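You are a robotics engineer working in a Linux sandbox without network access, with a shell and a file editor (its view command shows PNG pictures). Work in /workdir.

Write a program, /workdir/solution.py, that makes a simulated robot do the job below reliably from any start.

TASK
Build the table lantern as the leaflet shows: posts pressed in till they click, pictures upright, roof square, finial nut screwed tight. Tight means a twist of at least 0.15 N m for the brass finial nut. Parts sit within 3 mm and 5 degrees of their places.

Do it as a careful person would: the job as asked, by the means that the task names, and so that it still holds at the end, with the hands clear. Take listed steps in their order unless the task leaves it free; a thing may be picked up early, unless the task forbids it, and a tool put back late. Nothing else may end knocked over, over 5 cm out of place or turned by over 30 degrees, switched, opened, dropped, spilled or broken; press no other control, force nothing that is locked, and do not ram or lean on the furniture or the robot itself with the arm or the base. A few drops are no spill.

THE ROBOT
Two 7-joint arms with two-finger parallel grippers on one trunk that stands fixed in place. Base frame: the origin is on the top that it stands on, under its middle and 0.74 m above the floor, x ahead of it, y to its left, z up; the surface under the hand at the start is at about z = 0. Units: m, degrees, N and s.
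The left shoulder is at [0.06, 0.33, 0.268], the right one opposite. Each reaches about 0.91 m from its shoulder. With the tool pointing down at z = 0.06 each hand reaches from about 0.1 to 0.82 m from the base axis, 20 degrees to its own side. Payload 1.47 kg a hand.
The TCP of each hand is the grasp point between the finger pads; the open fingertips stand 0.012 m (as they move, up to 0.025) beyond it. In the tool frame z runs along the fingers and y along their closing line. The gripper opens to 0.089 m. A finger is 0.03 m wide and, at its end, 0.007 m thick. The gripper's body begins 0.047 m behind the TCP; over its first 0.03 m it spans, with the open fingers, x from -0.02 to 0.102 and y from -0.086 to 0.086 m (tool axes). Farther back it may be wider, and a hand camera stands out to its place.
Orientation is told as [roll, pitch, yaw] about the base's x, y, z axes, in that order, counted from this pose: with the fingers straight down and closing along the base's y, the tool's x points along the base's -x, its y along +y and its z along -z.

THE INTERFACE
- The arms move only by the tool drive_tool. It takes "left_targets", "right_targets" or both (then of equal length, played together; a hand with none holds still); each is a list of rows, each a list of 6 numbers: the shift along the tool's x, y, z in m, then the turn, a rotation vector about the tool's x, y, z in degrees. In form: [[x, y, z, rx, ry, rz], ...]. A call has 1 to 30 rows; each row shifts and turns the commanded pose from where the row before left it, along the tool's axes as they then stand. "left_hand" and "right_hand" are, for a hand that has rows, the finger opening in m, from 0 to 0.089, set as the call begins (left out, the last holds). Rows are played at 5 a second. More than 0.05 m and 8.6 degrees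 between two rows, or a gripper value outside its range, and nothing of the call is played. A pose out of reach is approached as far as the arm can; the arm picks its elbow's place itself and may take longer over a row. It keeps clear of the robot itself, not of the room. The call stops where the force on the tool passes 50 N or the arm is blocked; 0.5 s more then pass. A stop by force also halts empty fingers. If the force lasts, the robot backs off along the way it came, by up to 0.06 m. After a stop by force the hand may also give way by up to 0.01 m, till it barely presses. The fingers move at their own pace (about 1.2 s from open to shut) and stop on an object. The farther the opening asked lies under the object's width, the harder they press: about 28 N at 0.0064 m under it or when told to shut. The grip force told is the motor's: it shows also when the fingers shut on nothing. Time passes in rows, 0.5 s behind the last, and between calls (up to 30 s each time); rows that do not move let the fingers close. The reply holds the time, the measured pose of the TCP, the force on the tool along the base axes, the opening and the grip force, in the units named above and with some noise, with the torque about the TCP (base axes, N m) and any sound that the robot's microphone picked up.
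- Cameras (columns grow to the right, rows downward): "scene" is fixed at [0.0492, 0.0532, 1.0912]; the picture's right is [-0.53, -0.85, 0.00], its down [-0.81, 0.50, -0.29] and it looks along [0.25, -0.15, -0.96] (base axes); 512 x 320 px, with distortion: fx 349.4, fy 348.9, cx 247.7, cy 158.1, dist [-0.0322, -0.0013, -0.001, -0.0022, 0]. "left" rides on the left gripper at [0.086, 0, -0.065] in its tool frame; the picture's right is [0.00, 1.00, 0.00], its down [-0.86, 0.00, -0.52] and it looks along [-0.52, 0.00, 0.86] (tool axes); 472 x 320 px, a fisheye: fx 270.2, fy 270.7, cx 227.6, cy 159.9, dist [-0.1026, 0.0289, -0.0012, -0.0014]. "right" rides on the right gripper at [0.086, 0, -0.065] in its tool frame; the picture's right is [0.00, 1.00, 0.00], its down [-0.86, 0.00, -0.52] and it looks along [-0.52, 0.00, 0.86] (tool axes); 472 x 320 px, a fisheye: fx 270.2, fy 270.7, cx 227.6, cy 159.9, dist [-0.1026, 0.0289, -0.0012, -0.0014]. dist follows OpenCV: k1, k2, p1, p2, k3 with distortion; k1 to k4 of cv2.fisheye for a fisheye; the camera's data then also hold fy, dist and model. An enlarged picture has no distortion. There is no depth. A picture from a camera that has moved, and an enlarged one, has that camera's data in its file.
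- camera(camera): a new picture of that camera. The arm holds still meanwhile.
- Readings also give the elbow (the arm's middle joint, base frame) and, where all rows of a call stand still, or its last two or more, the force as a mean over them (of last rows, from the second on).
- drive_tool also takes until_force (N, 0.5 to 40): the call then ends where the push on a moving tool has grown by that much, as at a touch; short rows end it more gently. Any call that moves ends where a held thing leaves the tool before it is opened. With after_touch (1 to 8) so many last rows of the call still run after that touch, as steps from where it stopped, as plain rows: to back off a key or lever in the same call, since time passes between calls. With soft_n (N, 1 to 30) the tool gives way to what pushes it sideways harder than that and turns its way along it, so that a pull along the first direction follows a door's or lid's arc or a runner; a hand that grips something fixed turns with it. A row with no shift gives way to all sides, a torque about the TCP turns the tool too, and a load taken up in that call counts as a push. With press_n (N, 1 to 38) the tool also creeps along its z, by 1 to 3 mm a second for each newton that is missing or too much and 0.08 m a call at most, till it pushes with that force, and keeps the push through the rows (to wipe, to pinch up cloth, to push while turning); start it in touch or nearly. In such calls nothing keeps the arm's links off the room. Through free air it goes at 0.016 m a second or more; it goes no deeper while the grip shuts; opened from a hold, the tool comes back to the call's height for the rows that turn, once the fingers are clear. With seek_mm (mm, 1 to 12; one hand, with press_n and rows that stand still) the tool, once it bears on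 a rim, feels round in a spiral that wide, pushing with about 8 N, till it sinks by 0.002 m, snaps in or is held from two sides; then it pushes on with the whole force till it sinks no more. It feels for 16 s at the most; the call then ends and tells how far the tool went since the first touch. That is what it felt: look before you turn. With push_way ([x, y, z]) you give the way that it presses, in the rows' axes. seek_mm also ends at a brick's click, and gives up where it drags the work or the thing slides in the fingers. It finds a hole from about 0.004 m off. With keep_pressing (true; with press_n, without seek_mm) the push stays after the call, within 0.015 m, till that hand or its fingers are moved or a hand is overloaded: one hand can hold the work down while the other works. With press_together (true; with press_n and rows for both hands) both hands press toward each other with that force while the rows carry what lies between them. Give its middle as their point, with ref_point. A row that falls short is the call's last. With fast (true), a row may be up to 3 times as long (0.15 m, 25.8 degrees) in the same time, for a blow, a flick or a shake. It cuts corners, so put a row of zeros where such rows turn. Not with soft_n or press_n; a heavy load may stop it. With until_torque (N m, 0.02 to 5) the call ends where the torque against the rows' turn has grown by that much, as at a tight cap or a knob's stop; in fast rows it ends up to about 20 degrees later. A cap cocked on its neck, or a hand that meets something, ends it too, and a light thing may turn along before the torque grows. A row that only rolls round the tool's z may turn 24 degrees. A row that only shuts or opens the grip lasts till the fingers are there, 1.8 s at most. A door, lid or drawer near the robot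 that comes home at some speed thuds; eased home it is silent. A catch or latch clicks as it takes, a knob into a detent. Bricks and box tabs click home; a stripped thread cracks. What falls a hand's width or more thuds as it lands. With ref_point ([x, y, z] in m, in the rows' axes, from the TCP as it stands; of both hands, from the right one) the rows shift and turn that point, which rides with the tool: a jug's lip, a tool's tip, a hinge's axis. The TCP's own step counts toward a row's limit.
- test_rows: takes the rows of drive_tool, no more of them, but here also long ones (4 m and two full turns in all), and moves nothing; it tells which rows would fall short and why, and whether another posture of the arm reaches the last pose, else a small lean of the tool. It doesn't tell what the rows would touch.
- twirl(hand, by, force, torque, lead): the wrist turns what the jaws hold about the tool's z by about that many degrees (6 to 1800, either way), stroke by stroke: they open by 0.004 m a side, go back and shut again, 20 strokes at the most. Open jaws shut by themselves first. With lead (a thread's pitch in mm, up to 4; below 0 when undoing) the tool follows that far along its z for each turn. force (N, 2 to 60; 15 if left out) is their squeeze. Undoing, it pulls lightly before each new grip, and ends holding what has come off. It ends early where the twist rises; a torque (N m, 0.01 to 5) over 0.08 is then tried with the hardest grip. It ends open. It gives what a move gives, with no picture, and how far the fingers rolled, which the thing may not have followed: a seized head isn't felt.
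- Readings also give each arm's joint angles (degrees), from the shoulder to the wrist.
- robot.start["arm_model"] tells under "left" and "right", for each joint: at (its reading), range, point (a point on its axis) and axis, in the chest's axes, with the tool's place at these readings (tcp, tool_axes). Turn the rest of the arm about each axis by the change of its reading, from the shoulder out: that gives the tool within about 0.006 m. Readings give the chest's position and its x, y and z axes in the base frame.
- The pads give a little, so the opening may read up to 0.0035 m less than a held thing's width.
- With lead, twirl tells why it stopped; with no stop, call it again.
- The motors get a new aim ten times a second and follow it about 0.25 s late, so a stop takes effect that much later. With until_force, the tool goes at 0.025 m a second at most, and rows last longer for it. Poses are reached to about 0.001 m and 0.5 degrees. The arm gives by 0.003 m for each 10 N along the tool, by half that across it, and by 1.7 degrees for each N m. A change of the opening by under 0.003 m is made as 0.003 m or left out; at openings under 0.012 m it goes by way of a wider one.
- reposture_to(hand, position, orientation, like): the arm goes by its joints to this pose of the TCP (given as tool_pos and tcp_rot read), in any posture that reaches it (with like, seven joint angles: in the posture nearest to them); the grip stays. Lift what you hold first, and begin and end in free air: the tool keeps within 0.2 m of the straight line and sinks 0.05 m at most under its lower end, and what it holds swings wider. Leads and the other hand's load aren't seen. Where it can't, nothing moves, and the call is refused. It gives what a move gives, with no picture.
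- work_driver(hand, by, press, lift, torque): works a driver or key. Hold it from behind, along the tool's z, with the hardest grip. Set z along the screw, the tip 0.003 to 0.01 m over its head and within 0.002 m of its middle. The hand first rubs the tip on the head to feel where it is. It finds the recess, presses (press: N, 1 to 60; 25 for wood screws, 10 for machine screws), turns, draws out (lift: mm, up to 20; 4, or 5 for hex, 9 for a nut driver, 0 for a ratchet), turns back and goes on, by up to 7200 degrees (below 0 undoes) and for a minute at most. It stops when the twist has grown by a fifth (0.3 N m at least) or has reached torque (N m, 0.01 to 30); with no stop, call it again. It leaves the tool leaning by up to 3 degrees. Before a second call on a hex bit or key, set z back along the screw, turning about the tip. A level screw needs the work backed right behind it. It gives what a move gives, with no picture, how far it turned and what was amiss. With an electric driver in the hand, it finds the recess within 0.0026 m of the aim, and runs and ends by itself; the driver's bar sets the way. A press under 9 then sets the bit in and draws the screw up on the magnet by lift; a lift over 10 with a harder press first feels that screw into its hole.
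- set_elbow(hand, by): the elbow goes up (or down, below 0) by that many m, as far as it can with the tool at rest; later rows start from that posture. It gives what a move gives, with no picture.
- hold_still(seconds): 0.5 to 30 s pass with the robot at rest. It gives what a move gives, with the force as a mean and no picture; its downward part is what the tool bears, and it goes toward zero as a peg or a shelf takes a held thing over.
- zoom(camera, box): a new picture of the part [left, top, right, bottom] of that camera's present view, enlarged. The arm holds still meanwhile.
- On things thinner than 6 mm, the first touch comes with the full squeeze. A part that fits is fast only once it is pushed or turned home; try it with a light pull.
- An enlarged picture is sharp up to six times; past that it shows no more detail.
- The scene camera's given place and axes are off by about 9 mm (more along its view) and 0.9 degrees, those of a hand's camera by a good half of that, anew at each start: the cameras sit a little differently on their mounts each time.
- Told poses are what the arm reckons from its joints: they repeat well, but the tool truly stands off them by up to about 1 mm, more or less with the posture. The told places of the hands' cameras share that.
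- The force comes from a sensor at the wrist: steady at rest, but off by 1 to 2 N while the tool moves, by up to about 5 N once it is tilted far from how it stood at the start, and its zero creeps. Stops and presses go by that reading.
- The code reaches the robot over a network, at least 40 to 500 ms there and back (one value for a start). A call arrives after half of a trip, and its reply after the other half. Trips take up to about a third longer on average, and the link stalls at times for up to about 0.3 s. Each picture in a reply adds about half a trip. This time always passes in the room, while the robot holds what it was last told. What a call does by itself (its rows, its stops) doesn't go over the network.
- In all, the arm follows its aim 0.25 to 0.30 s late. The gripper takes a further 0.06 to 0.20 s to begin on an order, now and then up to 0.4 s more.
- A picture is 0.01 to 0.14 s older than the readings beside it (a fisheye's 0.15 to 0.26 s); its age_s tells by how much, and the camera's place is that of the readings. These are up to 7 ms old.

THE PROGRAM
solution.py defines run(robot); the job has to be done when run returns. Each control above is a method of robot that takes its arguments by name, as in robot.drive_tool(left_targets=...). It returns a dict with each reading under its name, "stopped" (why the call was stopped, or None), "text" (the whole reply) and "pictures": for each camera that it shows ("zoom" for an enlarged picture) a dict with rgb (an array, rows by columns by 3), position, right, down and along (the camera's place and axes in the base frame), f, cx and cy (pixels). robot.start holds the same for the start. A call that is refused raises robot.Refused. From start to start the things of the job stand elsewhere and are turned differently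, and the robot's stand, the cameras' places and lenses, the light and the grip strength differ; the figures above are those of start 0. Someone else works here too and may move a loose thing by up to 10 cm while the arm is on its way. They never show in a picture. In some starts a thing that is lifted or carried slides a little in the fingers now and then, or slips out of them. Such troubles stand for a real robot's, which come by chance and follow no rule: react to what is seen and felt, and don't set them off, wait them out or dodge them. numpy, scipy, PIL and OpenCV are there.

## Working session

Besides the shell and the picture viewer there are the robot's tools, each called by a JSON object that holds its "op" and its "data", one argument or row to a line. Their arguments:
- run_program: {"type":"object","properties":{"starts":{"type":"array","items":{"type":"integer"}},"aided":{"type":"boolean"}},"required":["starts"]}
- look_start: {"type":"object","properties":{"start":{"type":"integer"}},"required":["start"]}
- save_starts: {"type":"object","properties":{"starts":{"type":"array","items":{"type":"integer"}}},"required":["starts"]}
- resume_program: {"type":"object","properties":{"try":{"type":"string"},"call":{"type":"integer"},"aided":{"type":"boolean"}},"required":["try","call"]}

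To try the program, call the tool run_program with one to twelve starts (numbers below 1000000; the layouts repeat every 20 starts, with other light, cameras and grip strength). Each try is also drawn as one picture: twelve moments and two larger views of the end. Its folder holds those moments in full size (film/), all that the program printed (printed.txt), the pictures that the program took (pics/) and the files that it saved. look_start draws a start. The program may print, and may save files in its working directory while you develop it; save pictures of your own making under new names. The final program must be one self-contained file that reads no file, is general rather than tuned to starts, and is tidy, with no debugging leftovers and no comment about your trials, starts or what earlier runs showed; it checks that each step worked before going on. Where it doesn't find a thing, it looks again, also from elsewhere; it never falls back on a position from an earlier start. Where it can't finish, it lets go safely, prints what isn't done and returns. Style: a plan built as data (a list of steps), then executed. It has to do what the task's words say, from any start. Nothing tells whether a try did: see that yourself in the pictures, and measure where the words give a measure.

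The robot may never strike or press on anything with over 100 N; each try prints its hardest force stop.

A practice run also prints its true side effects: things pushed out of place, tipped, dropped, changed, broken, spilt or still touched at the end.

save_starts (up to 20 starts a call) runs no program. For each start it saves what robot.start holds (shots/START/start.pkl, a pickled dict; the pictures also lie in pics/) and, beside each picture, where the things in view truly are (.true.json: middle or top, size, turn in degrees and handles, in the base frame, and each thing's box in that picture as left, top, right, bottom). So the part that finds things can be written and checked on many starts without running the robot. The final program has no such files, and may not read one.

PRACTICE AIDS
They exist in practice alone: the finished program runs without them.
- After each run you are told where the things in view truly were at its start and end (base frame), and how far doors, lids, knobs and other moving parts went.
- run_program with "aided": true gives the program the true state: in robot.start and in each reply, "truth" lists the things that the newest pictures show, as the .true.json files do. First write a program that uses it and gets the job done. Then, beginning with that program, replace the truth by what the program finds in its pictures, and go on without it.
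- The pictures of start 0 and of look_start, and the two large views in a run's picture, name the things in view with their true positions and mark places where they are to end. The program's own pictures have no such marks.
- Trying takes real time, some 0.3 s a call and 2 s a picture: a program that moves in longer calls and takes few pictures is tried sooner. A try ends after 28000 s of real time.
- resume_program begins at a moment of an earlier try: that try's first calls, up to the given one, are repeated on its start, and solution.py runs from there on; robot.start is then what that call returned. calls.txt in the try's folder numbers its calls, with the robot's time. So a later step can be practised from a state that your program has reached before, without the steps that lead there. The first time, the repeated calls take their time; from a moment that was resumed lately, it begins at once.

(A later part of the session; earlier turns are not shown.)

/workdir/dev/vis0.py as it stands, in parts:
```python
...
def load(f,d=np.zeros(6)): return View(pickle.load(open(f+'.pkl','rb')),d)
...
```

{"op": "run_program", "data": {
  "starts": [5,6,7,8,9,10,11,12,13,14,15,16],
  "aided": true
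}}

```text
start 5: the program ran to its end; ended at 81 s after 36 calls; force stops 0; side effects: none; picture: runs/015_start5/film.png
truly, at the start (base frame, m): lantern base middle [0.257, -0.114, 0.015], turned -179.0 degrees; painted panel middle [0.359, -0.289, 0.076], turned -83.0 degrees; painted panel middle [0.403, -0.284, 0.076], turned -83.0 degrees; painted panel middle [0.45, -0.278, 0.076], turned -83.0 degrees; painted panel middle [0.498, -0.271, 0.076], turned -83.0 degrees; brass candle socket middle [0.459, -0.013, 0.017], turned 112.0 degrees; battery candle middle [0.351, 0.303, 0.04], turned 64.0 degrees; lantern top frame middle [0.178, -0.466, 0.036], turned 4.0 degrees; lantern roof middle [0.437, -0.54, 0.022], turned 134.0 degrees; lantern post middle [0.281, 0.155, 0.092], turned -56.0 degrees; lantern post middle [0.309, 0.114, 0.092], turned -56.0 degrees; lantern post middle [0.337, 0.072, 0.092], turned -56.0 degrees; lantern post middle [0.365, 0.031, 0.092], turned -56.0 degrees; brass finial nut middle [0.452, 0.214, 0.015], turned -115.0 degrees; panel holder middle [0.429, -0.28, 0.015], turned -83.0 degrees; post holder middle [0.323, 0.093, 0.011], turned -56.0 degrees
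truly, at the end (base frame, m): lantern base middle [0.257, -0.114, 0.015], turned -179.0 degrees; painted panel middle [0.359, -0.289, 0.076], turned -83.0 degrees; painted panel middle [0.403, -0.284, 0.076], turned -83.0 degrees; painted panel middle [0.45, -0.278, 0.076], turned -83.0 degrees; painted panel middle [0.498, -0.271, 0.076], turned -83.0 degrees; brass candle socket middle [0.459, -0.013, 0.017], turned 112.0 degrees; battery candle middle [0.351, 0.303, 0.04], turned 64.0 degrees; lantern top frame middle [0.178, -0.466, 0.036], turned 4.0 degrees; lantern roof middle [0.437, -0.54, 0.022], turned 134.0 degrees; lantern post middle [0.281, 0.155, 0.092], turned -56.0 degrees; lantern post middle [0.309, 0.114, 0.092], turned -56.0 degrees; lantern post middle [0.337, 0.072, 0.092], turned -56.0 degrees; lantern post middle [0.365, 0.031, 0.092], turned -56.0 degrees; brass finial nut middle [0.452, 0.214, 0.015], turned -115.0 degrees; post holder middle [0.323, 0.093, 0.011], turned -56.0 degrees; panel holder middle [0.429, -0.28, 0.015], turned -83.0 degrees
cpu 4

start 6: the program ran to its end; ended at 82 s after 36 calls; force stops 0; side effects: none; picture: runs/015_start6/film.png
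truly, at the start (base frame, m): lantern base middle [0.271, -0.053, 0.015], turned 136.0 degrees; painted panel middle [0.188, -0.253, 0.076], turned -82.0 degrees; painted panel middle [0.232, -0.247, 0.076], turned -82.0 degrees; painted panel middle [0.279, -0.24, 0.076], turned -82.0 degrees; painted panel middle [0.327, -0.233, 0.076], turned -82.0 degrees; brass candle socket middle [0.513, 0.253, 0.017], turned -6.0 degrees; battery candle middle [0.296, 0.092, 0.04], turned 105.0 degrees; lantern top frame middle [0.326, -0.456, 0.036], turned 74.0 degrees; lantern roof middle [0.546, -0.442, 0.022], turned -108.0 degrees; lantern post middle [0.43, 0.245, 0.092], turned -90.0 degrees; lantern post middle [0.43, 0.195, 0.092], turned -90.0 degrees; lantern post middle [0.43, 0.145, 0.092], turned -90.0 degrees; lantern post middle [0.43, 0.095, 0.092], turned -90.0 degrees; brass finial nut middle [0.292, 0.209, 0.015], turned -143.0 degrees; post holder middle [0.43, 0.17, 0.011], turned -90.0 degrees; leaflet middle [0.623, -0.06, 0.133], turned -93.0 degrees
truly, at the end (base frame, m): lantern base middle [0.271, -0.053, 0.015], turned 136.0 degrees; painted panel middle [0.188, -0.253, 0.076], turned -82.0 degrees; painted panel middle [0.232, -0.247, 0.076], turned -82.0 degrees; painted panel middle [0.279, -0.24, 0.076], turned -82.0 degrees; painted panel middle [0.327, -0.233, 0.076], turned -82.0 degrees; brass candle socket middle [0.513, 0.253, 0.017], turned -6.0 degrees; battery candle middle [0.296, 0.092, 0.04], turned 105.0 degrees; lantern top frame middle [0.326, -0.456, 0.036], turned 74.0 degrees; lantern roof middle [0.546, -0.442, 0.022], turned -108.0 degrees; lantern post middle [0.43, 0.245, 0.092], turned -90.0 degrees; lantern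 post middle [0.43, 0.195, 0.092], turned -90.0 degrees; lantern post middle [0.43, 0.145, 0.092], turned -90.0 degrees; lantern post middle [0.43, 0.095, 0.092], turned -90.0 degrees; brass finial nut middle [0.292, 0.209, 0.015], turned -143.0 degrees; panel holder middle [0.257, -0.243, 0.015], turned -82.0 degrees; post holder middle [0.43, 0.17, 0.011], turned -90.0 degrees
cpu 4

start 7: the program ran to its end; ended at 85 s after 36 calls; force stops 0; side effects: none; picture: runs/015_start7/film.png
truly, at the start (base frame, m): lantern base middle [0.19, -0.06, 0.015], turned 54.0 degrees; painted panel middle [0.204, -0.312, 0.076], turned -91.0 degrees; painted panel middle [0.248, -0.313, 0.076], turned -91.0 degrees; painted panel middle [0.296, -0.314, 0.076], turned -91.0 degrees; painted panel middle [0.344, -0.315, 0.076], turned -91.0 degrees; brass candle socket middle [0.135, 0.238, 0.017], turned 9.0 degrees; battery candle middle [0.257, 0.179, 0.04], turned 30.0 degrees; lantern top frame middle [0.207, -0.513, 0.036], turned 28.0 degrees; lantern roof middle [0.42, -0.506, 0.022], turned 34.0 degrees; lantern post middle [0.36, 0.24, 0.092], turned -101.0 degrees; lantern post middle [0.351, 0.191, 0.092], turned -101.0 degrees; lantern post middle [0.341, 0.142, 0.092], turned -101.0 degrees; lantern post middle [0.332, 0.093, 0.092], turned -101.0 degrees; brass finial nut middle [0.425, -0.006, 0.015], turned -96.0 degrees; post holder middle [0.346, 0.167, 0.011], turned -101.0 degrees; leaflet middle [0.653, -0.089, 0.133], turned -89.0 degrees
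truly, at the end (base frame, m): lantern base middle [0.19, -0.06, 0.015], turned 54.0 degrees; painted panel middle [0.204, -0.312, 0.076], turned -91.0 degrees; painted panel middle [0.248, -0.313, 0.076], turned -91.0 degrees; painted panel middle [0.296, -0.314, 0.076], turned -91.0 degrees; painted panel middle [0.344, -0.315, 0.076], turned -91.0 degrees; brass candle socket middle [0.135, 0.238, 0.017], turned 9.0 degrees; battery candle middle [0.257, 0.179, 0.04], turned 30.0 degrees; lantern top frame middle [0.207, -0.513, 0.036], turned 28.0 degrees; lantern roof middle [0.42, -0.506, 0.022], turned 34.0 degrees; lantern post middle [0.36, 0.24, 0.092], turned -101.0 degrees; lantern post middle [0.351, 0.191, 0.092], turned -101.0 degrees; lantern post middle [0.341, 0.142, 0.092], turned -101.0 degrees; lantern post middle [0.332, 0.093, 0.092], turned -101.0 degrees; brass finial nut middle [0.425, -0.006, 0.015], turned -96.0 degrees; post holder middle [0.346, 0.167, 0.011], turned -101.0 degrees; panel holder middle [0.274, -0.313, 0.015], turned -91.0 degrees
cpu 4

start 8: the program ran to its end; ended at 45 s after 28 calls; force stops 0; side effects: none; picture: runs/015_start8/film.png
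truly, at the start (base frame, m): lantern base middle [0.324, -0.195, 0.015], turned -75.0 degrees; painted panel middle [0.251, -0.398, 0.076], turned -88.0 degrees; painted panel middle [0.295, -0.396, 0.076], turned -88.0 degrees; painted panel middle [0.343, -0.395, 0.076], turned -88.0 degrees; painted panel middle [0.391, -0.393, 0.076], turned -88.0 degrees; brass candle socket middle [0.117, -0.054, 0.017], turned -178.0 degrees; battery candle middle [0.2, 0.004, 0.04], turned -14.0 degrees; lantern top frame middle [0.073, -0.477, 0.036], turned -179.0 degrees; lantern roof middle [0.445, -0.587, 0.022], turned -135.0 degrees; lantern post middle [0.387, 0.128, 0.092], turned -110.0 degrees; lantern post middle [0.37, 0.081, 0.092], turned -110.0 degrees; lantern post middle [0.352, 0.034, 0.092], turned -110.0 degrees; lantern post middle [0.335, -0.013, 0.092], turned -110.0 degrees; brass finial nut middle [0.142, -0.111, 0.015], turned 130.0 degrees; post holder middle [0.361, 0.057, 0.011], turned -110.0 degrees; panel holder middle [0.321, -0.396, 0.015], turned -88.0 degrees
truly, at the end (base frame, m): lantern base middle [0.324, -0.195, 0.015], turned -75.0 degrees; painted panel middle [0.251, -0.398, 0.076], turned -88.0 degrees; painted panel middle [0.295, -0.396, 0.076], turned -88.0 degrees; painted panel middle [0.343, -0.395, 0.076], turned -88.0 degrees; painted panel middle [0.391, -0.393, 0.076], turned -88.0 degrees; brass candle socket middle [0.117, -0.054, 0.017], turned -178.0 degrees; battery candle middle [0.2, 0.004, 0.04], turned -14.0 degrees; lantern top frame middle [0.073, -0.477, 0.036], turned -179.0 degrees; lantern roof middle [0.445, -0.587, 0.022], turned -135.0 degrees; lantern post middle [0.387, 0.128, 0.092],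 turned -110.0 degrees; lantern post middle [0.37, 0.081, 0.092], turned -110.0 degrees; lantern post middle [0.352, 0.034, 0.092], turned -110.0 degrees; lantern post middle [0.335, -0.013, 0.092], turned -110.0 degrees; brass finial nut middle [0.142, -0.111, 0.015], turned 130.0 degrees; leaflet middle [0.557, -0.192, 0.133], turned -90.0 degrees; panel holder middle [0.321, -0.396, 0.015], turned -88.0 degrees
TROUBLE the right hand did not get where it was sent
TROUBLE the right hand did not get where it was sent
TROUBLE the right hand did not get where it was sent
TROUBLE the left hand did not get where it was sent
TROUBLE the right hand did not get where it was sent
cpu 1

start 9: the program ran to its end; ended at 79 s after 36 calls; force stops 0; side effects: none; picture: runs/015_start9/film.png
truly, at the start (base frame, m): lantern base middle [0.256, -0.13, 0.015], turned -101.0 degrees; painted panel middle [0.288, -0.31, 0.076], turned -92.0 degrees; painted panel middle [0.332, -0.311, 0.076], turned -92.0 degrees; painted panel middle [0.38, -0.312, 0.076], turned -92.0 degrees; painted panel middle [0.428, -0.313, 0.076], turned -92.0 degrees; brass candle socket middle [0.395, 0.247, 0.017], turned 85.0 degrees; battery candle middle [0.412, -0.123, 0.04], turned 119.0 degrees; lantern top frame middle [0.229, -0.49, 0.036], turned 94.0 degrees; lantern roof middle [0.56, -0.549, 0.022], turned 162.0 degrees; lantern post middle [0.428, 0.159, 0.092], turned -86.0 degrees; lantern post middle [0.432, 0.109, 0.092], turned -86.0 degrees; lantern post middle [0.435, 0.059, 0.092], turned -86.0 degrees; lantern post middle [0.438, 0.009, 0.092], turned -86.0 degrees; brass finial nut middle [0.244, 0.052, 0.015], turned 124.0 degrees; post holder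 middle [0.433, 0.084, 0.011], turned -86.0 degrees; leaflet middle [0.654, -0.1, 0.133], turned -90.0 degrees
truly, at the end (base frame, m): lantern base middle [0.256, -0.13, 0.015], turned -101.0 degrees; painted panel middle [0.288, -0.31, 0.076], turned -92.0 degrees; painted panel middle [0.332, -0.311, 0.076], turned -92.0 degrees; painted panel middle [0.38, -0.312, 0.076], turned -92.0 degrees; painted panel middle [0.428, -0.313, 0.076], turned -92.0 degrees; brass candle socket middle [0.395, 0.247, 0.017], turned 85.0 degrees; battery candle middle [0.412, -0.123, 0.04], turned 119.0 degrees; lantern top frame middle [0.229, -0.49, 0.036], turned 94.0 degrees; lantern roof middle [0.56, -0.549, 0.022], turned 162.0 degrees; lantern post middle [0.428, 0.159, 0.092], turned -86.0 degrees; lantern post middle [0.432, 0.109, 0.092], turned -86.0 degrees; lantern post middle [0.435, 0.059, 0.092], turned -86.0 degrees; lantern post middle [0.438, 0.009, 0.092], turned -86.0 degrees; brass finial nut middle [0.244, 0.052, 0.015], turned 124.0 degrees; panel holder middle [0.358, -0.311, 0.015], turned -92.0 degrees; post holder middle [0.433, 0.084, 0.011], turned -86.0 degrees
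cpu 5

start 10: the program ran to its end; ended at 82 s after 36 calls; force stops 0; side effects: none; picture: runs/015_start10/film.png
truly, at the start (base frame, m): lantern base middle [0.301, -0.116, 0.015], turned -89.0 degrees; painted panel middle [0.208, -0.272, 0.076], turned -91.0 degrees; painted panel middle [0.252, -0.273, 0.076], turned -91.0 degrees; painted panel middle [0.3, -0.273, 0.076], turned -91.0 degrees; painted panel middle [0.348, -0.274, 0.076], turned -91.0 degrees; brass candle socket middle [0.467, -0.22, 0.017], turned -175.0 degrees; battery candle middle [0.452, -0.122, 0.04], turned 9.0 degrees; lantern top frame middle [0.157, -0.522, 0.036], turned 76.0 degrees; lantern roof middle [0.456, -0.562, 0.022], turned 116.0 degrees; lantern post middle [0.43, 0.095, 0.092], turned -90.0 degrees; lantern post middle [0.43, 0.045, 0.092], turned -90.0 degrees; lantern post middle [0.43, -0.005, 0.092], turned -90.0 degrees; lantern post middle [0.43, -0.055, 0.092], turned -90.0 degrees; brass finial nut middle [0.288, 0.023, 0.015], turned 47.0 degrees; post holder middle [0.43, 0.02, 0.011], turned -90.0 degrees; panel holder middle [0.278, -0.273, 0.015], turned -91.0 degrees
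truly, at the end (base frame, m): lantern base middle [0.301, -0.116, 0.015], turned -89.0 degrees; painted panel middle [0.208, -0.272, 0.076], turned -91.0 degrees; painted panel middle [0.252, -0.273, 0.076], turned -91.0 degrees; painted panel middle [0.3, -0.273, 0.076], turned -91.0 degrees; painted panel middle [0.348, -0.274, 0.076], turned -91.0 degrees; brass candle socket middle [0.467, -0.22, 0.017], turned -175.0 degrees; battery candle middle [0.452, -0.122, 0.04], turned 9.0 degrees; lantern top frame middle [0.157, -0.522, 0.036], turned 76.0 degrees; lantern roof middle [0.456, -0.562, 0.022], turned 116.0 degrees; lantern post middle [0.43, 0.095, 0.092], turned -90.0 degrees; lantern post middle [0.43, 0.045, 0.092], turned -90.0 degrees; lantern post middle [0.43, -0.005, 0.092], turned -90.0 degrees; lantern post middle [0.43, -0.055, 0.092], turned -90.0 degrees; brass finial nut middle [0.288, 0.023, 0.015], turned 47.0 degrees; panel holder middle [0.278, -0.273, 0.015], turned -91.0 degrees; post holder middle [0.43, 0.02, 0.011], turned -90.0 degrees
cpu 4

start 11: the program ran to its end; ended at 88 s after 36 calls; force stops 0; side effects: none; picture: runs/015_start11/film.png
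truly, at the start (base frame, m): lantern base middle [0.386, -0.054, 0.015], turned -122.0 degrees; painted panel middle [0.298, -0.233, 0.076], turned -118.0 degrees; painted panel middle [0.337, -0.254, 0.076], turned -118.0 degrees; painted panel middle [0.379, -0.277, 0.076], turned -118.0 degrees; painted panel middle [0.421, -0.3, 0.076], turned -118.0 degrees; brass candle socket middle [0.289, 0.191, 0.017], turned -25.0 degrees; battery candle middle [0.238, 0.104, 0.04], turned -165.0 degrees; lantern top frame middle [0.16, -0.469, 0.036], turned 92.0 degrees; lantern roof middle [0.653, -0.41, 0.022], turned -107.0 degrees; lantern post middle [0.4, 0.263, 0.092], turned -83.0 degrees; lantern post middle [0.406, 0.214, 0.092], turned -83.0 degrees; lantern post middle [0.412, 0.164, 0.092], turned -83.0 degrees; lantern post middle [0.418, 0.115, 0.092], turned -83.0 degrees; brass finial nut middle [0.167, 0.151, 0.015], turned 1.0 degrees; post holder middle [0.409, 0.189, 0.011], turned -83.0 degrees; panel holder middle [0.36, -0.266, 0.015], turned -118.0 degrees
truly, at the end (base frame, m): lantern base middle [0.386, -0.054, 0.015], turned -122.0 degrees; painted panel middle [0.298, -0.233, 0.076], turned -118.0 degrees; painted panel middle [0.337, -0.254, 0.076], turned -118.0 degrees; painted panel middle [0.379, -0.277, 0.076], turned -118.0 degrees; painted panel middle [0.421, -0.3, 0.076], turned -118.0 degrees; brass candle socket middle [0.289, 0.191, 0.017], turned -25.0 degrees; battery candle middle [0.238, 0.104, 0.04], turned -165.0 degrees; lantern top frame middle [0.16, -0.469, 0.036], turned 92.0 degrees; lantern roof middle [0.653, -0.41, 0.022], turned -107.0 degrees; lantern post middle [0.4, 0.263, 0.092], turned -83.0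 degrees; lantern post middle [0.406, 0.214, 0.092], turned -83.0 degrees; lantern post middle [0.412, 0.164, 0.092], turned -83.0 degrees; lantern post middle [0.418, 0.115, 0.092], turned -83.0 degrees; brass finial nut middle [0.167, 0.151, 0.015], turned 1.0 degrees; leaflet middle [0.648, -0.075, 0.133], turned -88.0 degrees; panel holder middle [0.36, -0.266, 0.015], turned -118.0 degrees
cpu 4

start 12: the program ran to its end; ended at 81 s after 37 calls; force stops 0; side effects: none; picture: runs/015_start12/film.png
truly, at the start (base frame, m): lantern base middle [0.273, -0.189, 0.015], turned 68.0 degrees; painted panel middle [0.252, -0.411, 0.076], turned -75.0 degrees; painted panel middle [0.295, -0.4, 0.076], turned -75.0 degrees; painted panel middle [0.341, -0.387, 0.076], turned -75.0 degrees; painted panel middle [0.387, -0.375, 0.076], turned -75.0 degrees; brass candle socket middle [0.102, -0.014, 0.017], turned -153.0 degrees; battery candle middle [0.318, 0.146, 0.04], turned 57.0 degrees; lantern top frame middle [0.111, -0.564, 0.036], turned -58.0 degrees; lantern roof middle [0.389, -0.627, 0.022], turned -142.0 degrees; lantern post middle [0.448, 0.081, 0.092], turned -90.0 degrees; lantern post middle [0.449, 0.031, 0.092], turned -90.0 degrees; lantern post middle [0.449, -0.019, 0.092], turned -90.0 degrees; lantern post middle [0.449, -0.069, 0.092], turned -90.0 degrees; brass finial nut middle [0.264, -0.036, 0.015], turned 27.0 degrees; post holder middle [0.449, 0.006, 0.011], turned -90.0 degrees; leaflet middle [0.617, -0.205, 0.133], turned -88.0 degrees
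truly, at the end (base frame, m): lantern base middle [0.273, -0.189, 0.015], turned 68.0 degrees; painted panel middle [0.252, -0.411, 0.076], turned -75.0 degrees; painted panel middle [0.295, -0.4, 0.076], turned -75.0 degrees; painted panel middle [0.341, -0.387, 0.076], turned -75.0 degrees; painted panel middle [0.387, -0.375, 0.076], turned -75.0 degrees; brass candle socket middle [0.102, -0.014, 0.017], turned -153.0 degrees; battery candle middle [0.318, 0.146, 0.04], turned 57.0 degrees; lantern top frame middle [0.111, -0.564, 0.036], turned -58.0 degrees; lantern roof middle [0.389, -0.627, 0.022], turned -142.0 degrees; lantern post middle [0.448, 0.081, 0.092], turned -90.0 degrees; lantern post middle [0.449, 0.031, 0.092], turned -90.0 degrees; lantern post middle [0.449, -0.019, 0.092], turned -90.0 degrees; lantern post middle [0.449, -0.069, 0.092], turned -90.0 degrees; brass finial nut middle [0.264, -0.036, 0.015], turned 27.0 degrees; panel holder middle [0.32, -0.393, 0.015], turned -75.0 degrees; post holder middle [0.449, 0.006, 0.011], turned -90.0 degrees
cpu 5

start 13: the program ran to its end; ended at 95 s after 36 calls; force stops 0; side effects: none; picture: runs/015_start13/film.png
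truly, at the start (base frame, m): lantern base middle [0.226, -0.057, 0.015], turned -175.0 degrees; painted panel middle [0.217, -0.273, 0.076], turned -81.0 degrees; painted panel middle [0.26, -0.266, 0.076], turned -81.0 degrees; painted panel middle [0.308, -0.259, 0.076], turned -81.0 degrees; painted panel middle [0.355, -0.252, 0.076], turned -81.0 degrees; brass candle socket middle [0.296, 0.298, 0.017], turned 127.0 degrees; battery candle middle [0.424, -0.066, 0.04], turned -119.0 degrees; lantern top frame middle [0.254, -0.456, 0.036], turned -114.0 degrees; lantern roof middle [0.528, -0.526, 0.022], turned 114.0 degrees; lantern post middle [0.39, 0.182, 0.092], turned -96.0 degrees; lantern post middle [0.385, 0.133, 0.092], turned -96.0 degrees; lantern post middle [0.38, 0.083, 0.092], turned -96.0 degrees; lantern post middle [0.375, 0.033, 0.092], turned -96.0 degrees; brass finial nut middle [0.217, 0.069, 0.015], turned -38.0 degrees; post holder middle [0.383, 0.108, 0.011], turned -96.0 degrees; panel holder middle [0.286, -0.262, 0.015], turned -81.0 degrees
truly, at the end (base frame, m): lantern base middle [0.226, -0.057, 0.015], turned -175.0 degrees; painted panel middle [0.217, -0.273, 0.076], turned -81.0 degrees; painted panel middle [0.26, -0.266, 0.076], turned -81.0 degrees; painted panel middle [0.308, -0.259, 0.076], turned -81.0 degrees; painted panel middle [0.355, -0.252, 0.076], turned -81.0 degrees; brass candle socket middle [0.296, 0.298, 0.017], turned 127.0 degrees; battery candle middle [0.424, -0.066, 0.04], turned -119.0 degrees; lantern top frame middle [0.254, -0.456, 0.036], turned -114.0 degrees; lantern roof middle [0.528, -0.526, 0.022], turned 114.0 degrees; lantern post middle [0.39, 0.182, 0.092], turned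 -96.0 degrees; lantern post middle [0.385, 0.133, 0.092], turned -96.0 degrees; lantern post middle [0.38, 0.083, 0.092], turned -96.0 degrees; lantern post middle [0.375, 0.033, 0.092], turned -96.0 degrees; brass finial nut middle [0.217, 0.069, 0.015], turned -38.0 degrees; panel holder middle [0.286, -0.262, 0.015], turned -81.0 degrees; post holder middle [0.383, 0.108, 0.011], turned -96.0 degrees
cpu 5

start 14: the program ran to its end; ended at 78 s after 36 calls; force stops 0; side effects: none; picture: runs/015_start14/film.png
truly, at the start (base frame, m): lantern base middle [0.452, -0.005, 0.015], turned 178.0 degrees; painted panel middle [0.284, -0.16, 0.076], turned -109.0 degrees; painted panel middle [0.325, -0.174, 0.076], turned -109.0 degrees; painted panel middle [0.371, -0.19, 0.076], turned -109.0 degrees; painted panel middle [0.416, -0.206, 0.076], turned -109.0 degrees; brass candle socket middle [0.28, -0.045, 0.017], turned 81.0 degrees; battery candle middle [0.479, 0.198, 0.04], turned 132.0 degrees; lantern top frame middle [0.21, -0.386, 0.036], turned -109.0 degrees; lantern roof middle [0.584, -0.395, 0.022], turned 124.0 degrees; lantern post middle [0.33, 0.284, 0.092], turned -93.0 degrees; lantern post middle [0.327, 0.234, 0.092], turned -93.0 degrees; lantern post middle [0.324, 0.185, 0.092], turned -93.0 degrees; lantern post middle [0.321, 0.135, 0.092], turned -93.0 degrees; brass finial nut middle [0.298, 0.372, 0.015], turned -176.0 degrees; panel holder middle [0.35, -0.183, 0.015], turned -109.0 degrees; leaflet middle [0.654, 0.0, 0.133], turned -90.0 degrees
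truly, at the end (base frame, m): lantern base middle [0.452, -0.005, 0.015], turned 178.0 degrees; painted panel middle [0.284, -0.16, 0.076], turned -109.0 degrees; painted panel middle [0.325, -0.174, 0.076], turned -109.0 degrees; painted panel middle [0.371, -0.19, 0.076], turned -109.0 degrees; painted panel middle [0.416, -0.206, 0.076], turned -109.0 degrees; brass candle socket middle [0.28, -0.045, 0.017], turned 81.0 degrees; battery candle middle [0.479, 0.198, 0.04], turned 132.0 degrees; lantern top frame middle [0.21, -0.386, 0.036], turned -109.0 degrees; lantern roof middle [0.584, -0.395, 0.022], turned 124.0 degrees; lantern post middle [0.33, 0.284, 0.092], turned -93.0 degrees; lantern post middle [0.327, 0.234, 0.092], turned -93.0 degrees; lantern post middle [0.324, 0.185, 0.092], turned -93.0 degrees; lantern post middle [0.321, 0.135, 0.092], turned -93.0 degrees; brass finial nut middle [0.298, 0.372, 0.015], turned -176.0 degrees; leaflet middle [0.654, 0.0, 0.133], turned -90.0 degrees; panel holder middle [0.35, -0.183, 0.015], turned -109.0 degrees
cpu 4

start 15: the program ran to its end; ended at 83 s after 36 calls; force stops 0; side effects: none; picture: runs/015_start15/film.png
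truly, at the start (base frame, m): lantern base middle [0.256, -0.096, 0.015], turned 179.0 degrees; painted panel middle [0.216, -0.285, 0.076], turned -74.0 degrees; painted panel middle [0.258, -0.274, 0.076], turned -74.0 degrees; painted panel middle [0.304, -0.261, 0.076], turned -74.0 degrees; painted panel middle [0.35, -0.248, 0.076], turned -74.0 degrees; brass candle socket middle [0.206, 0.062, 0.017], turned -147.0 degrees; battery candle middle [0.447, -0.207, 0.04], turned 0.0 degrees; lantern top frame middle [0.236, -0.46, 0.036], turned -83.0 degrees; lantern roof middle [0.447, -0.622, 0.022], turned 135.0 degrees; lantern post middle [0.431, 0.186, 0.092], turned -128.0 degrees; lantern post middle [0.4, 0.147, 0.092], turned -128.0 degrees; lantern post middle [0.37, 0.107, 0.092], turned -128.0 degrees; lantern post middle [0.339, 0.068, 0.092], turned -128.0 degrees; brass finial nut middle [0.202, 0.214, 0.015], turned -105.0 degrees; post holder middle [0.385, 0.127, 0.011], turned -128.0 degrees; panel holder middle [0.283, -0.267, 0.015], turned -74.0 degrees
truly, at the end (base frame, m): lantern base middle [0.256, -0.096, 0.015], turned 179.0 degrees; painted panel middle [0.216, -0.285, 0.076], turned -74.0 degrees; painted panel middle [0.258, -0.274, 0.076], turned -74.0 degrees; painted panel middle [0.304, -0.261, 0.076], turned -74.0 degrees; painted panel middle [0.35, -0.248, 0.076], turned -74.0 degrees; brass candle socket middle [0.206, 0.062, 0.017], turned -147.0 degrees; battery candle middle [0.447, -0.207, 0.04], turned 0.0 degrees; lantern top frame middle [0.236, -0.46, 0.036], turned -83.0 degrees; lantern roof middle [0.447, -0.622, 0.022], turned 135.0 degrees; lantern post middle [0.431, 0.186, 0.092], turned -128.0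 degrees; lantern post middle [0.4, 0.147, 0.092], turned -128.0 degrees; lantern post middle [0.37, 0.107, 0.092], turned -128.0 degrees; lantern post middle [0.339, 0.068, 0.092], turned -128.0 degrees; brass finial nut middle [0.202, 0.214, 0.015], turned -105.0 degrees; panel holder middle [0.283, -0.267, 0.015], turned -74.0 degrees; post holder middle [0.385, 0.127, 0.011], turned -128.0 degrees
cpu 4

start 16: the program ran to its end; ended at 93 s after 36 calls; force stops 0; side effects: none; picture: runs/015_start16/film.png
truly, at the start (base frame, m): lantern base middle [0.333, -0.142, 0.015], turned 87.0 degrees; painted panel middle [0.335, -0.291, 0.076], turned -91.0 degrees; painted panel middle [0.379, -0.293, 0.076], turned -91.0 degrees; painted panel middle [0.427, -0.294, 0.076], turned -91.0 degrees; painted panel middle [0.475, -0.295, 0.076], turned -91.0 degrees; brass candle socket middle [0.473, -0.048, 0.017], turned 127.0 degrees; battery candle middle [0.522, 0.209, 0.04], turned 125.0 degrees; lantern top frame middle [0.268, -0.511, 0.036], turned 154.0 degrees; lantern roof middle [0.535, -0.475, 0.022], turned -104.0 degrees; lantern post middle [0.334, 0.236, 0.092], turned -65.0 degrees; lantern post middle [0.355, 0.191, 0.092], turned -65.0 degrees; lantern post middle [0.375, 0.145, 0.092], turned -65.0 degrees; lantern post middle [0.396, 0.1, 0.092], turned -65.0 degrees; brass finial nut middle [0.487, 0.028, 0.015], turned -24.0 degrees; post holder middle [0.365, 0.168, 0.011], turned -65.0 degrees; panel holder middle [0.405, -0.293, 0.015], turned -91.0 degrees
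truly, at the end (base frame, m): lantern base middle [0.333, -0.142, 0.015], turned 87.0 degrees; painted panel middle [0.335, -0.291, 0.076], turned -91.0 degrees; painted panel middle [0.379, -0.293, 0.076], turned -91.0 degrees; painted panel middle [0.427, -0.294, 0.076], turned -91.0 degrees; painted panel middle [0.475, -0.295, 0.076], turned -91.0 degrees; brass candle socket middle [0.473, -0.048, 0.017], turned 127.0 degrees; battery candle middle [0.522, 0.209, 0.04], turned 125.0 degrees; lantern top frame middle [0.268, -0.511, 0.036], turned 154.0 degrees; lantern roof middle [0.535, -0.475, 0.022], turned -104.0 degrees; lantern post middle [0.334, 0.236, 0.092], turned -65.0 degrees; lantern post middle [0.355, 0.191, 0.092], turned -65.0 degrees; lantern post middle [0.375, 0.145, 0.092], turned -65.0 degrees; lantern post middle [0.396, 0.1, 0.092], turned -65.0 degrees; brass finial nut middle [0.487, 0.028, 0.015], turned -24.0 degrees; panel holder middle [0.405, -0.293, 0.015], turned -91.0 degrees; leaflet middle [0.646, -0.135, 0.133], turned -91.0 degrees
cpu 5
```

{"op": "run_program", "data": {
  "starts": [17,18,19,0],
  "aided": true
}}

```text
start 17: the program ran to its end; ended at 47 s after 28 calls; force stops 0; side effects: none; picture: runs/016_start17/film.png
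truly, at the start (base frame, m): lantern base middle [0.242, -0.244, 0.015], turned 180.0 degrees; painted panel middle [0.28, -0.39, 0.076], turned -90.0 degrees; painted panel middle [0.324, -0.39, 0.076], turned -90.0 degrees; painted panel middle [0.372, -0.39, 0.076], turned -90.0 degrees; painted panel middle [0.42, -0.39, 0.076], turned -90.0 degrees; brass candle socket middle [0.292, -0.079, 0.017], turned 23.0 degrees; battery candle middle [0.262, 0.013, 0.04], turned -139.0 degrees; lantern top frame middle [0.123, -0.484, 0.036], turned -62.0 degrees; lantern roof middle [0.432, -0.632, 0.022], turned 143.0 degrees; lantern post middle [0.454, 0.077, 0.092], turned -84.0 degrees; lantern post middle [0.46, 0.027, 0.092], turned -84.0 degrees; lantern post middle [0.465, -0.023, 0.092], turned -84.0 degrees; lantern post middle [0.471, -0.072, 0.092], turned -84.0 degrees; brass finial nut middle [0.406, -0.174, 0.015], turned 116.0 degrees; post holder middle [0.462, 0.002, 0.011], turned -84.0 degrees; leaflet middle [0.631, -0.184, 0.133], turned -89.0 degrees
truly, at the end (base frame, m): lantern base middle [0.242, -0.244, 0.015], turned 180.0 degrees; painted panel middle [0.28, -0.39, 0.076], turned -90.0 degrees; painted panel middle [0.324, -0.39, 0.076], turned -90.0 degrees; painted panel middle [0.372, -0.39, 0.076], turned -90.0 degrees; painted panel middle [0.42, -0.39, 0.076], turned -90.0 degrees; brass candle socket middle [0.292, -0.079, 0.017], turned 23.0 degrees; battery candle middle [0.262, 0.013, 0.04], turned -139.0 degrees; lantern top frame middle [0.123, -0.484, 0.036], turned -62.0 degrees; lantern roof middle [0.432, -0.632, 0.022], turned 143.0 degrees; lantern post middle [0.454, 0.077, 0.092], turned -84.0 degrees; lantern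 post middle [0.46, 0.027, 0.092], turned -84.0 degrees; lantern post middle [0.465, -0.023, 0.092], turned -84.0 degrees; lantern post middle [0.471, -0.072, 0.092], turned -84.0 degrees; brass finial nut middle [0.406, -0.174, 0.015], turned 116.0 degrees; panel holder middle [0.35, -0.39, 0.015], turned -90.0 degrees; post holder middle [0.462, 0.002, 0.011], turned -84.0 degrees
TROUBLE the right hand did not get where it was sent
TROUBLE the right hand did not get where it was sent
TROUBLE the right hand did not get where it was sent
TROUBLE the left hand did not get where it was sent
TROUBLE the right hand did not get where it was sent
cpu 1

start 18: the program ran to its end; ended at 80 s after 36 calls; force stops 0; side effects: none; picture: runs/016_start18/film.png
truly, at the start (base frame, m): lantern base middle [0.321, -0.126, 0.015], turned 98.0 degrees; painted panel middle [0.28, -0.29, 0.076], turned -90.0 degrees; painted panel middle [0.324, -0.29, 0.076], turned -90.0 degrees; painted panel middle [0.372, -0.29, 0.076], turned -90.0 degrees; painted panel middle [0.42, -0.29, 0.076], turned -90.0 degrees; brass candle socket middle [0.516, 0.229, 0.017], turned 120.0 degrees; battery candle middle [0.221, 0.004, 0.04], turned 142.0 degrees; lantern top frame middle [0.248, -0.471, 0.036], turned 65.0 degrees; lantern roof middle [0.526, -0.555, 0.022], turned -82.0 degrees; lantern post middle [0.374, 0.226, 0.092], turned -77.0 degrees; lantern post middle [0.385, 0.177, 0.092], turned -77.0 degrees; lantern post middle [0.396, 0.128, 0.092], turned -77.0 degrees; lantern post middle [0.407, 0.08, 0.092], turned -77.0 degrees; brass finial nut middle [0.28, 0.105, 0.015], turned -81.0 degrees; post holder middle [0.39, 0.153, 0.011],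 turned -77.0 degrees; leaflet middle [0.598, -0.145, 0.133], turned -92.0 degrees
truly, at the end (base frame, m): lantern base middle [0.321, -0.126, 0.015], turned 98.0 degrees; painted panel middle [0.28, -0.29, 0.076], turned -90.0 degrees; painted panel middle [0.324, -0.29, 0.076], turned -90.0 degrees; painted panel middle [0.372, -0.29, 0.076], turned -90.0 degrees; painted panel middle [0.42, -0.29, 0.076], turned -90.0 degrees; brass candle socket middle [0.516, 0.229, 0.017], turned 120.0 degrees; battery candle middle [0.221, 0.004, 0.04], turned 142.0 degrees; lantern top frame middle [0.248, -0.471, 0.036], turned 65.0 degrees; lantern roof middle [0.526, -0.555, 0.022], turned -82.0 degrees; lantern post middle [0.374, 0.226, 0.092], turned -77.0 degrees; lantern post middle [0.385, 0.177, 0.092], turned -77.0 degrees; lantern post middle [0.396, 0.128, 0.092], turned -77.0 degrees; lantern post middle [0.407, 0.08, 0.092], turned -77.0 degrees; brass finial nut middle [0.28, 0.105, 0.015], turned -81.0 degrees; panel holder middle [0.35, -0.29, 0.015], turned -90.0 degrees; leaflet middle [0.598, -0.145, 0.133], turned -92.0 degrees
cpu 4

start 19: the program ran to its end; ended at 79 s after 36 calls; force stops 0; side effects: none; picture: runs/016_start19/film.png
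truly, at the start (base frame, m): lantern base middle [0.361, -0.116, 0.015], turned -21.0 degrees; painted panel middle [0.2, -0.326, 0.076], turned -89.0 degrees; painted panel middle [0.244, -0.325, 0.076], turned -89.0 degrees; painted panel middle [0.292, -0.325, 0.076], turned -89.0 degrees; painted panel middle [0.34, -0.324, 0.076], turned -89.0 degrees; brass candle socket middle [0.152, -0.045, 0.017], turned 165.0 degrees; battery candle middle [0.298, 0.156, 0.04], turned -105.0 degrees; lantern top frame middle [0.214, -0.532, 0.036], turned 96.0 degrees; lantern roof middle [0.519, -0.391, 0.022], turned 95.0 degrees; lantern post middle [0.425, 0.226, 0.092], turned -92.0 degrees; lantern post middle [0.423, 0.176, 0.092], turned -92.0 degrees; lantern post middle [0.421, 0.126, 0.092], turned -92.0 degrees; lantern post middle [0.419, 0.076, 0.092], turned -92.0 degrees; brass finial nut middle [0.328, 0.09, 0.015], turned 175.0 degrees; post holder middle [0.422, 0.151, 0.011], turned -92.0 degrees; leaflet middle [0.614, -0.04, 0.133], turned -85.0 degrees
truly, at the end (base frame, m): lantern base middle [0.361, -0.116, 0.015], turned -21.0 degrees; painted panel middle [0.2, -0.326, 0.076], turned -89.0 degrees; painted panel middle [0.244, -0.325, 0.076], turned -89.0 degrees; painted panel middle [0.292, -0.325, 0.076], turned -89.0 degrees; painted panel middle [0.34, -0.324, 0.076], turned -89.0 degrees; brass candle socket middle [0.152, -0.045, 0.017], turned 165.0 degrees; battery candle middle [0.298, 0.156, 0.04], turned -105.0 degrees; lantern top frame middle [0.214, -0.532, 0.036], turned 96.0 degrees; lantern roof middle [0.519, -0.391, 0.022], turned 95.0 degrees; lantern post middle [0.425, 0.226, 0.092], turned -92.0 degrees; lantern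 post middle [0.423, 0.176, 0.092], turned -92.0 degrees; lantern post middle [0.421, 0.126, 0.092], turned -92.0 degrees; lantern post middle [0.419, 0.076, 0.092], turned -92.0 degrees; brass finial nut middle [0.328, 0.09, 0.015], turned 175.0 degrees; leaflet middle [0.614, -0.04, 0.133], turned -85.0 degrees; panel holder middle [0.27, -0.325, 0.015], turned -89.0 degrees
cpu 4

start 0: the program ran to its end; ended at 82 s after 36 calls; force stops 0; side effects: none; picture: runs/016_start0/film.png
truly, at the start (base frame, m): lantern base middle [0.31, -0.115, 0.015], turned -53.0 degrees; painted panel middle [0.257, -0.303, 0.076], turned -92.0 degrees; painted panel middle [0.301, -0.304, 0.076], turned -92.0 degrees; painted panel middle [0.349, -0.306, 0.076], turned -92.0 degrees; painted panel middle [0.397, -0.307, 0.076], turned -92.0 degrees; brass candle socket middle [0.498, -0.036, 0.017], turned 4.0 degrees; battery candle middle [0.488, 0.114, 0.04], turned -23.0 degrees; lantern top frame middle [0.193, -0.49, 0.036], turned -171.0 degrees; lantern roof middle [0.457, -0.538, 0.022], turned -109.0 degrees; lantern post middle [0.37, 0.244, 0.092], turned -79.0 degrees; lantern post middle [0.379, 0.195, 0.092], turned -79.0 degrees; lantern post middle [0.389, 0.146, 0.092], turned -79.0 degrees; lantern post middle [0.399, 0.097, 0.092], turned -79.0 degrees; brass finial nut middle [0.212, 0.21, 0.015], turned -138.0 degrees; panel holder middle [0.327, -0.305, 0.015], turned -92.0 degrees; leaflet middle [0.654, -0.1, 0.133], turned -90.0 degrees
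truly, at the end (base frame, m): lantern base middle [0.31, -0.115, 0.015], turned -53.0 degrees; painted panel middle [0.257, -0.303, 0.076], turned -92.0 degrees; painted panel middle [0.301, -0.304, 0.076], turned -92.0 degrees; painted panel middle [0.349, -0.306, 0.076], turned -92.0 degrees; painted panel middle [0.397, -0.307, 0.076], turned -92.0 degrees; brass candle socket middle [0.498, -0.036, 0.017], turned 4.0 degrees; battery candle middle [0.488, 0.114, 0.04], turned -23.0 degrees; lantern top frame middle [0.193, -0.49, 0.036], turned -171.0 degrees; lantern roof middle [0.457, -0.538, 0.022], turned -109.0 degrees; lantern post middle [0.37, 0.244, 0.092], turned -79.0 degrees; lantern post middle [0.379, 0.195, 0.092], turned -79.0 degrees; lantern post middle [0.389, 0.146, 0.092], turned -79.0 degrees; lantern post middle [0.399, 0.097, 0.092], turned -79.0 degrees; brass finial nut middle [0.212, 0.21, 0.015], turned -138.0 degrees; panel holder middle [0.327, -0.305, 0.015], turned -92.0 degrees; leaflet middle [0.654, -0.1, 0.133], turned -90.0 degrees
cpu 4
```

```bash
cd /workdir && cat runs/015_start8/dev.txt | cut -c1-420; echo; head -12 runs/016_start17/dev.txt | cut -c1-420; python3 - <<'E'
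import pickle,numpy as np
for s in range(20):
    st=pickle.load(open(f'shots/{s}/start.pkl','rb'))
    print(s,st['left_tool_pos'],st['left_tcp_rot'],st['right_tool_pos'],st['right_tcp_rot'],st['chest position'],[k for k in st if 'head' in k])
E
```

```text
  #1 5s drive l20  p=[271.5,583.0,330.1] r=[0.0,-0.1,110.2] F=[0.0,-0.4,0.0] T=[0.06,0.0,0.0] o=88.8 g=0.0 
  #2 7s drive r10  p=[385.7,-197.9,409.8] r=[0.2,20.0,-21.7] F=[0.0,-0.1,-0.5] T=[0.02,0.02,-0.01] o=88.8 g=0.1 
  #4 11s drive r16  p=[289.6,-455.5,410.2] r=[0.0,20.0,-110.5] F=[0.4,0.5,0.3] T=[-0.08,0.08,0.01] o=88.8 g=0.1 right hand out of reach,approached as far as the arm can: row 13 (row 13: the arm would meet the robot's body; short by 0.014 m and 5.0 degrees)
TROUBLE the right hand did not get where it was sent
  #6 12s drive r12  p=[289.7,-455.6,410.4] r=[0.0,19.9,-110.5] F=[0.4,0.4,0.2] T=[-0.06,0.06,0.01] o=88.8 g=0.1 right hand out of reach,approached as far as the arm can: row 1 (row 1: the arm would meet the robot's body; short by 0.017 m and 7.0 degrees)
TROUBLE the right hand did not get where it was sent
  #8 13s drive r14  p=[289.7,-455.6,410.4] r=[0.0,19.9,-110.5] F=[0.3,0.3,0.5] T=[-0.07,0.06,0.01] o=88.8 g=0.1 right hand out of reach,approached as far as the arm can: row 1 (row 1: the arm would meet the robot's body; short by 0.019 m and 7.0 degrees)
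TROUBLE the right hand did not get where it was sent
  #10 15s drive r6  p=[286.7,-524.7,364.6] r=[-0.1,8.9,-122.6] F=[0.2,-0.1,0.1] T=[-0.01,0.04,-0.02] o=88.8 g=0.1 right hand out of reach,approached as far as the arm can: row 3 (row 3: joint 1,7 at its end (1 is at the shoulder); short by 0.007 m and 1.0 degrees)
  #11 20s drive l23  p=[378.6,-1.6,409.7] r=[-0.1,19.8,-0.8] F=[0.2,-0.4,0.1] T=[0.06,0.02,-0.01] o=88.8 g=0.0 
  #13 21s drive r3  p=[285.4,-526.1,362.9] r=[0.0,8.8,-122.6] F=[0.0,0.4,0.2] T=[-0.05,0.01,-0.01] o=88.8 g=0.0 right hand out of reach,approached as far as the arm can: row 1 (row 1: joint 1,7 at its end (1 is at the shoulder); short by 0.032 m and 6.0 degrees)
  #14 24s drive l13  p=[286.1,265.8,409.4] r=[0.2,20.0,72.3] F=[0.1,0.1,0.5] T=[0.02,0.0,-0.01] o=88.8 g=0.0 
  #16 26s drive r3  p=[283.7,-527.5,361.9] r=[0.1,8.3,-122.6] F=[0.2,0.2,0.2] T=[-0.05,0.04,0.0] o=88.8 g=0.0 right hand out of reach,approached as far as the arm can: row 1 (row 1: joint 1,7 at its end (1 is at the shoulder); short by 0.031 m and 6.0 degrees)
  #17 29s drive l14  p=[358.1,204.7,409.3] r=[0.0,20.0,151.3] F=[-0.2,-0.1,0.7] T=[0.03,0.01,0.0] o=88.8 g=0.2 
  #19 30s drive r3  p=[282.4,-529.1,359.9] r=[-0.3,7.7,-122.6] F=[0.2,0.2,0.2] T=[-0.03,0.04,0.0] o=88.8 g=0.0 right hand out of reach,approached as far as the arm can: row 1 (row 1: joint 1,7 at its end (1 is at the shoulder); short by 0.03 m and 6.0 degrees)
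  #20 33s drive l10  p=[313.4,-34.9,409.5] r=[-0.1,20.0,163.3] F=[0.1,0.0,0.3] T=[0.01,0.03,-0.01] o=88.8 g=0.1 
  #22 34s drive r3  p=[280.8,-531.0,358.8] r=[-0.3,7.7,-123.1] F=[0.0,0.1,0.2] T=[-0.01,0.01,-0.01] o=88.8 g=0.1 right hand out of reach,approached as far as the arm can: row 1 (row 1: joint 1,7 at its end (1 is at the shoulder); short by 0.029 m and 5.0 degrees)
  #23 40s drive l27  p=[267.4,-183.6,338.5] r=[0.1,0.0,-13.2] F=[-0.1,-0.3,0.1] T=[0.04,-0.02,0.0] o=88.8 g=0.0 
    fit 24 BASE [321.9 -199.1 9.0 | [0. 0.] yaw -74.6] d=[ 3.4 -3.1  9. ] [0.  0.  0.4] score 0.95 n 160
  #25 42s drive r3  p=[279.7,-531.9,357.3] r=[-0.1,7.2,-123.1] F=[0.0,0.3,0.2] T=[-0.04,0.02,-0.01] o=88.8 g=0.1 right hand out of reach,approached as far as the arm can: row 1 (row 1: joint 1,7 at its end (1 is at the shoulder); short by 0.028 m and 5.0 degrees)
  #26 43s drive l11  p=[280.1,-192.8,309.0] r=[0.2,0.0,5.2] F=[0.6,0.0,0.4] T=[0.0,0.08,0.01] o=88.8 g=0.1 left hand out of reach,approached as far as the arm can: row 3 (row 3: the arm would meet the other arm; short by 0.007 m and 4.0 degrees)
TROUBLE the left hand did not get where it was sent
  #27 44s drive l30  p=[280.2,-192.8,309.1] r=[0.2,0.0,5.2] F=[0.2,-0.3,0.5] T=[0.04,0.04,0.0] o=88.8 g=0.1 left hand out of reach,approached as far as the arm can: row 1 (row 1: the arm would meet the other arm; short by 0.039 m and 4.0 degrees)
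  #28 45s drive r17  p=[279.7,-531.9,357.3] r=[-0.1,7.2,-123.1] F=[-0.1,0.5,0.0] T=[-0.07,0.0,-0.01] o=88.8 g=0.1 right hand out of reach,approached as far as the arm can: row 1 (row 1: the arm would meet the other arm; short by 0.03 m and 7.0 degrees)
TROUBLE the right hand did not get where it was sent
cpu 1

  #1 6s drive l25  p=[271.9,583.0,329.7] r=[-0.2,0.0,109.9] F=[-0.1,0.0,0.0] T=[0.0,-0.01,0.0] o=88.8 g=0.1 
  #2 9s drive r12  p=[386.0,-198.9,409.9] r=[-0.1,20.2,-21.8] F=[0.4,0.7,0.2] T=[-0.11,0.06,0.04] o=88.8 g=0.0 
  #4 12s drive r16  p=[286.2,-457.3,409.7] r=[0.3,20.1,-111.3] F=[-0.1,-0.4,-0.7] T=[0.09,-0.02,0.01] o=88.8 g=0.0 right hand out of reach,approached as far as the arm can: row 13 (row 13: the arm would meet the robot's body; short by 0.011 m and 4.0 degrees)
TROUBLE the right hand did not get where it was sent
  #6 14s drive r12  p=[286.5,-457.1,409.7] r=[0.2,20.0,-111.2] F=[0.0,-0.1,-0.6] T=[0.05,-0.01,0.01] o=88.8 g=0.1 right hand out of reach,approached as far as the arm can: row 1 (row 1: the arm would meet the robot's body; short by 0.017 m and 7.0 degrees)
TROUBLE the right hand did not get where it was sent
  #8 15s drive r13  p=[286.5,-457.1,409.7] r=[0.2,20.0,-111.2] F=[-0.1,-0.4,-0.7] T=[0.1,-0.02,0.0] o=88.8 g=0.1 right hand out of reach,approached as far as the arm can: row 1 (row 1: the arm would meet the robot's body; short by 0.021 m and 7.0 degrees)
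TROUBLE the right hand did not get where it was sent
  #10 16s drive r5  p=[284.0,-525.2,364.7] r=[0.0,8.9,-122.8] F=[0.2,-0.6,-0.2] T=[0.1,0.04,0.01] o=88.8 g=0.0 right hand out of reach,approached as far as the arm can: row 3 (row 3: joint 1,7 at its end (1 is at the shoulder); short by 0.029 m and 6.0 degrees)
  #11 22s drive l23  p=[381.3,1.7,410.1] r=[0.0,20.2,-0.8] F=[1.0,0.0,0.2] T=[0.02,0.14,0.0] o=88.8 g=0.0 
  #13 23s drive r3  p=[283.1,-526.6,362.9] r=[0.1,8.4,-122.8] F=[0.1,0.2,0.1] T=[-0.02,0.02,0.0] o=88.8 g=0.1 right hand out of reach,approached as far as the arm can: row 1 (row 1: joint 1,7 at its end (1 is at the shoulder); short by 0.031 m and 6.0 degrees)
  #14 26s drive l13  p=[283.0,269.1,409.3] r=[-0.1,20.2,72.2] F=[0.1,-0.2,0.9] T=[0.06,0.01,-0.02] o=88.8 g=0.1 
0 [0.3656, 0.1415, 0.3572] [-0.2, 0.0, 0.2] [0.3983, -0.2334, 0.2785] [0.0, 0.1, 0.1] [0.0001, -0.0001, 0.2681] []
1 [0.3747, 0.1133, 0.3072] [0.0, 0.0, 0.0] [0.406, -0.2206, 0.2562] [-0.1, 0.0, 0.3] [-0.0002, -0.0, 0.2679] []
2 [0.3685, 0.1312, 0.3266] [-0.1, 0.1, -0.1] [0.4169, -0.2002, 0.2583] [0.1, 0.1, 0.0] [-0.0, 0.0001, 0.268] []
3 [0.3843, 0.2575, 0.3174] [0.0, -0.1, 0.1] [0.5438, -0.0821, 0.2751] [-0.1, 0.1, 0.1] [0.0001, 0.0001, 0.2679] []
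4 [0.3728, 0.1185, 0.3562] [-0.1, 0.0, 0.0] [0.4066, -0.2206, 0.2775] [0.1, 0.1, 0.1] [0.0001, -0.0002, 0.2679] ['head pan, tilt']
5 [0.4581, 0.2049, 0.2673] [0.0, 0.0, 0.1] [0.4139, -0.2071, 0.2798] [0.1, 0.0, 0.0] [-0.0, -0.0001, 0.2681] ['head pan, tilt']
6 [0.3677, 0.1355, 0.3402] [0.0, 0.0, 0.1] [0.3724, -0.1214, 0.3373] [0.0, 0.0, 0.0] [0.0001, 0.0002, 0.268] []
7 [0.3992, 0.2337, 0.3012] [0.0, 0.1, 0.0] [0.432, -0.1665, 0.2954] [0.0, 0.0, 0.0] [-0.0, 0.0001, 0.2681] []
8 [0.3901, 0.0336, 0.3059] [0.0, 0.0, 0.0] [0.4206, -0.4214, 0.303] [0.0, 0.1, 0.0] [-0.0001, 0.0001, 0.268] []
9 [0.4593, 0.0577, 0.2659] [0.0, 0.0, 0.1] [0.3615, -0.2889, 0.3438] [0.0, 0.0, 0.1] [-0.0003, -0.0, 0.2679] []
10 [0.4975, 0.0933, 0.2703] [0.0, 0.0, 0.0] [0.3709, -0.2767, 0.3253] [-0.1, 0.0, 0.0] [-0.0001, -0.0, 0.2679] []
11 [0.3499, 0.176, 0.3373] [0.0, 0.0, 0.1] [0.3647, -0.144, 0.3514] [0.0, 0.0, 0.1] [-0.0, -0.0, 0.2678] []
12 [0.3863, 0.0669, 0.3154] [0.0, 0.0, 0.1] [0.3787, -0.2658, 0.359] [0.0, -0.1, 0.0] [-0.0, 0.0, 0.2678] []
13 [0.3806, 0.0932, 0.348] [0.0, 0.0, 0.1] [0.3409, -0.1908, 0.3594] [0.1, 0.0, 0.2] [0.0001, -0.0002, 0.268] []
14 [0.3452, 0.1854, 0.3377] [0.0, 0.0, 0.0] [0.4439, -0.1315, 0.2612] [-0.1, 0.0, 0.2] [-0.0, -0.0001, 0.2679] []
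15 [0.378, 0.1032, 0.2909] [0.1, 0.0, 0.2] [0.3358, -0.2015, 0.3433] [0.0, 0.0, 0.1] [-0.0, -0.0001, 0.268] []
16 [0.4395, 0.1444, 0.2946] [0.0, 0.0, 0.0] [0.4158, -0.2044, 0.3133] [0.0, -0.1, -0.1] [0.0002, 0.0, 0.268] ['head pan, tilt']
17 [0.4608, -0.0408, 0.2293] [0.0, 0.0, 0.0] [0.4582, -0.4481, 0.2554] [0.0, 0.0, 0.0] [-0.0001, 0.0002, 0.2678] []
18 [0.3816, 0.0883, 0.3189] [0.1, 0.1, 0.1] [0.3582, -0.1593, 0.3529] [0.0, -0.1, 0.0] [-0.0, 0.0001, 0.268] []
19 [0.4327, 0.1649, 0.2907] [0.0, 0.0, 0.0] [0.3523, -0.1707, 0.3488] [0.0, 0.0, 0.0] [0.0001, -0.0, 0.268] []
```

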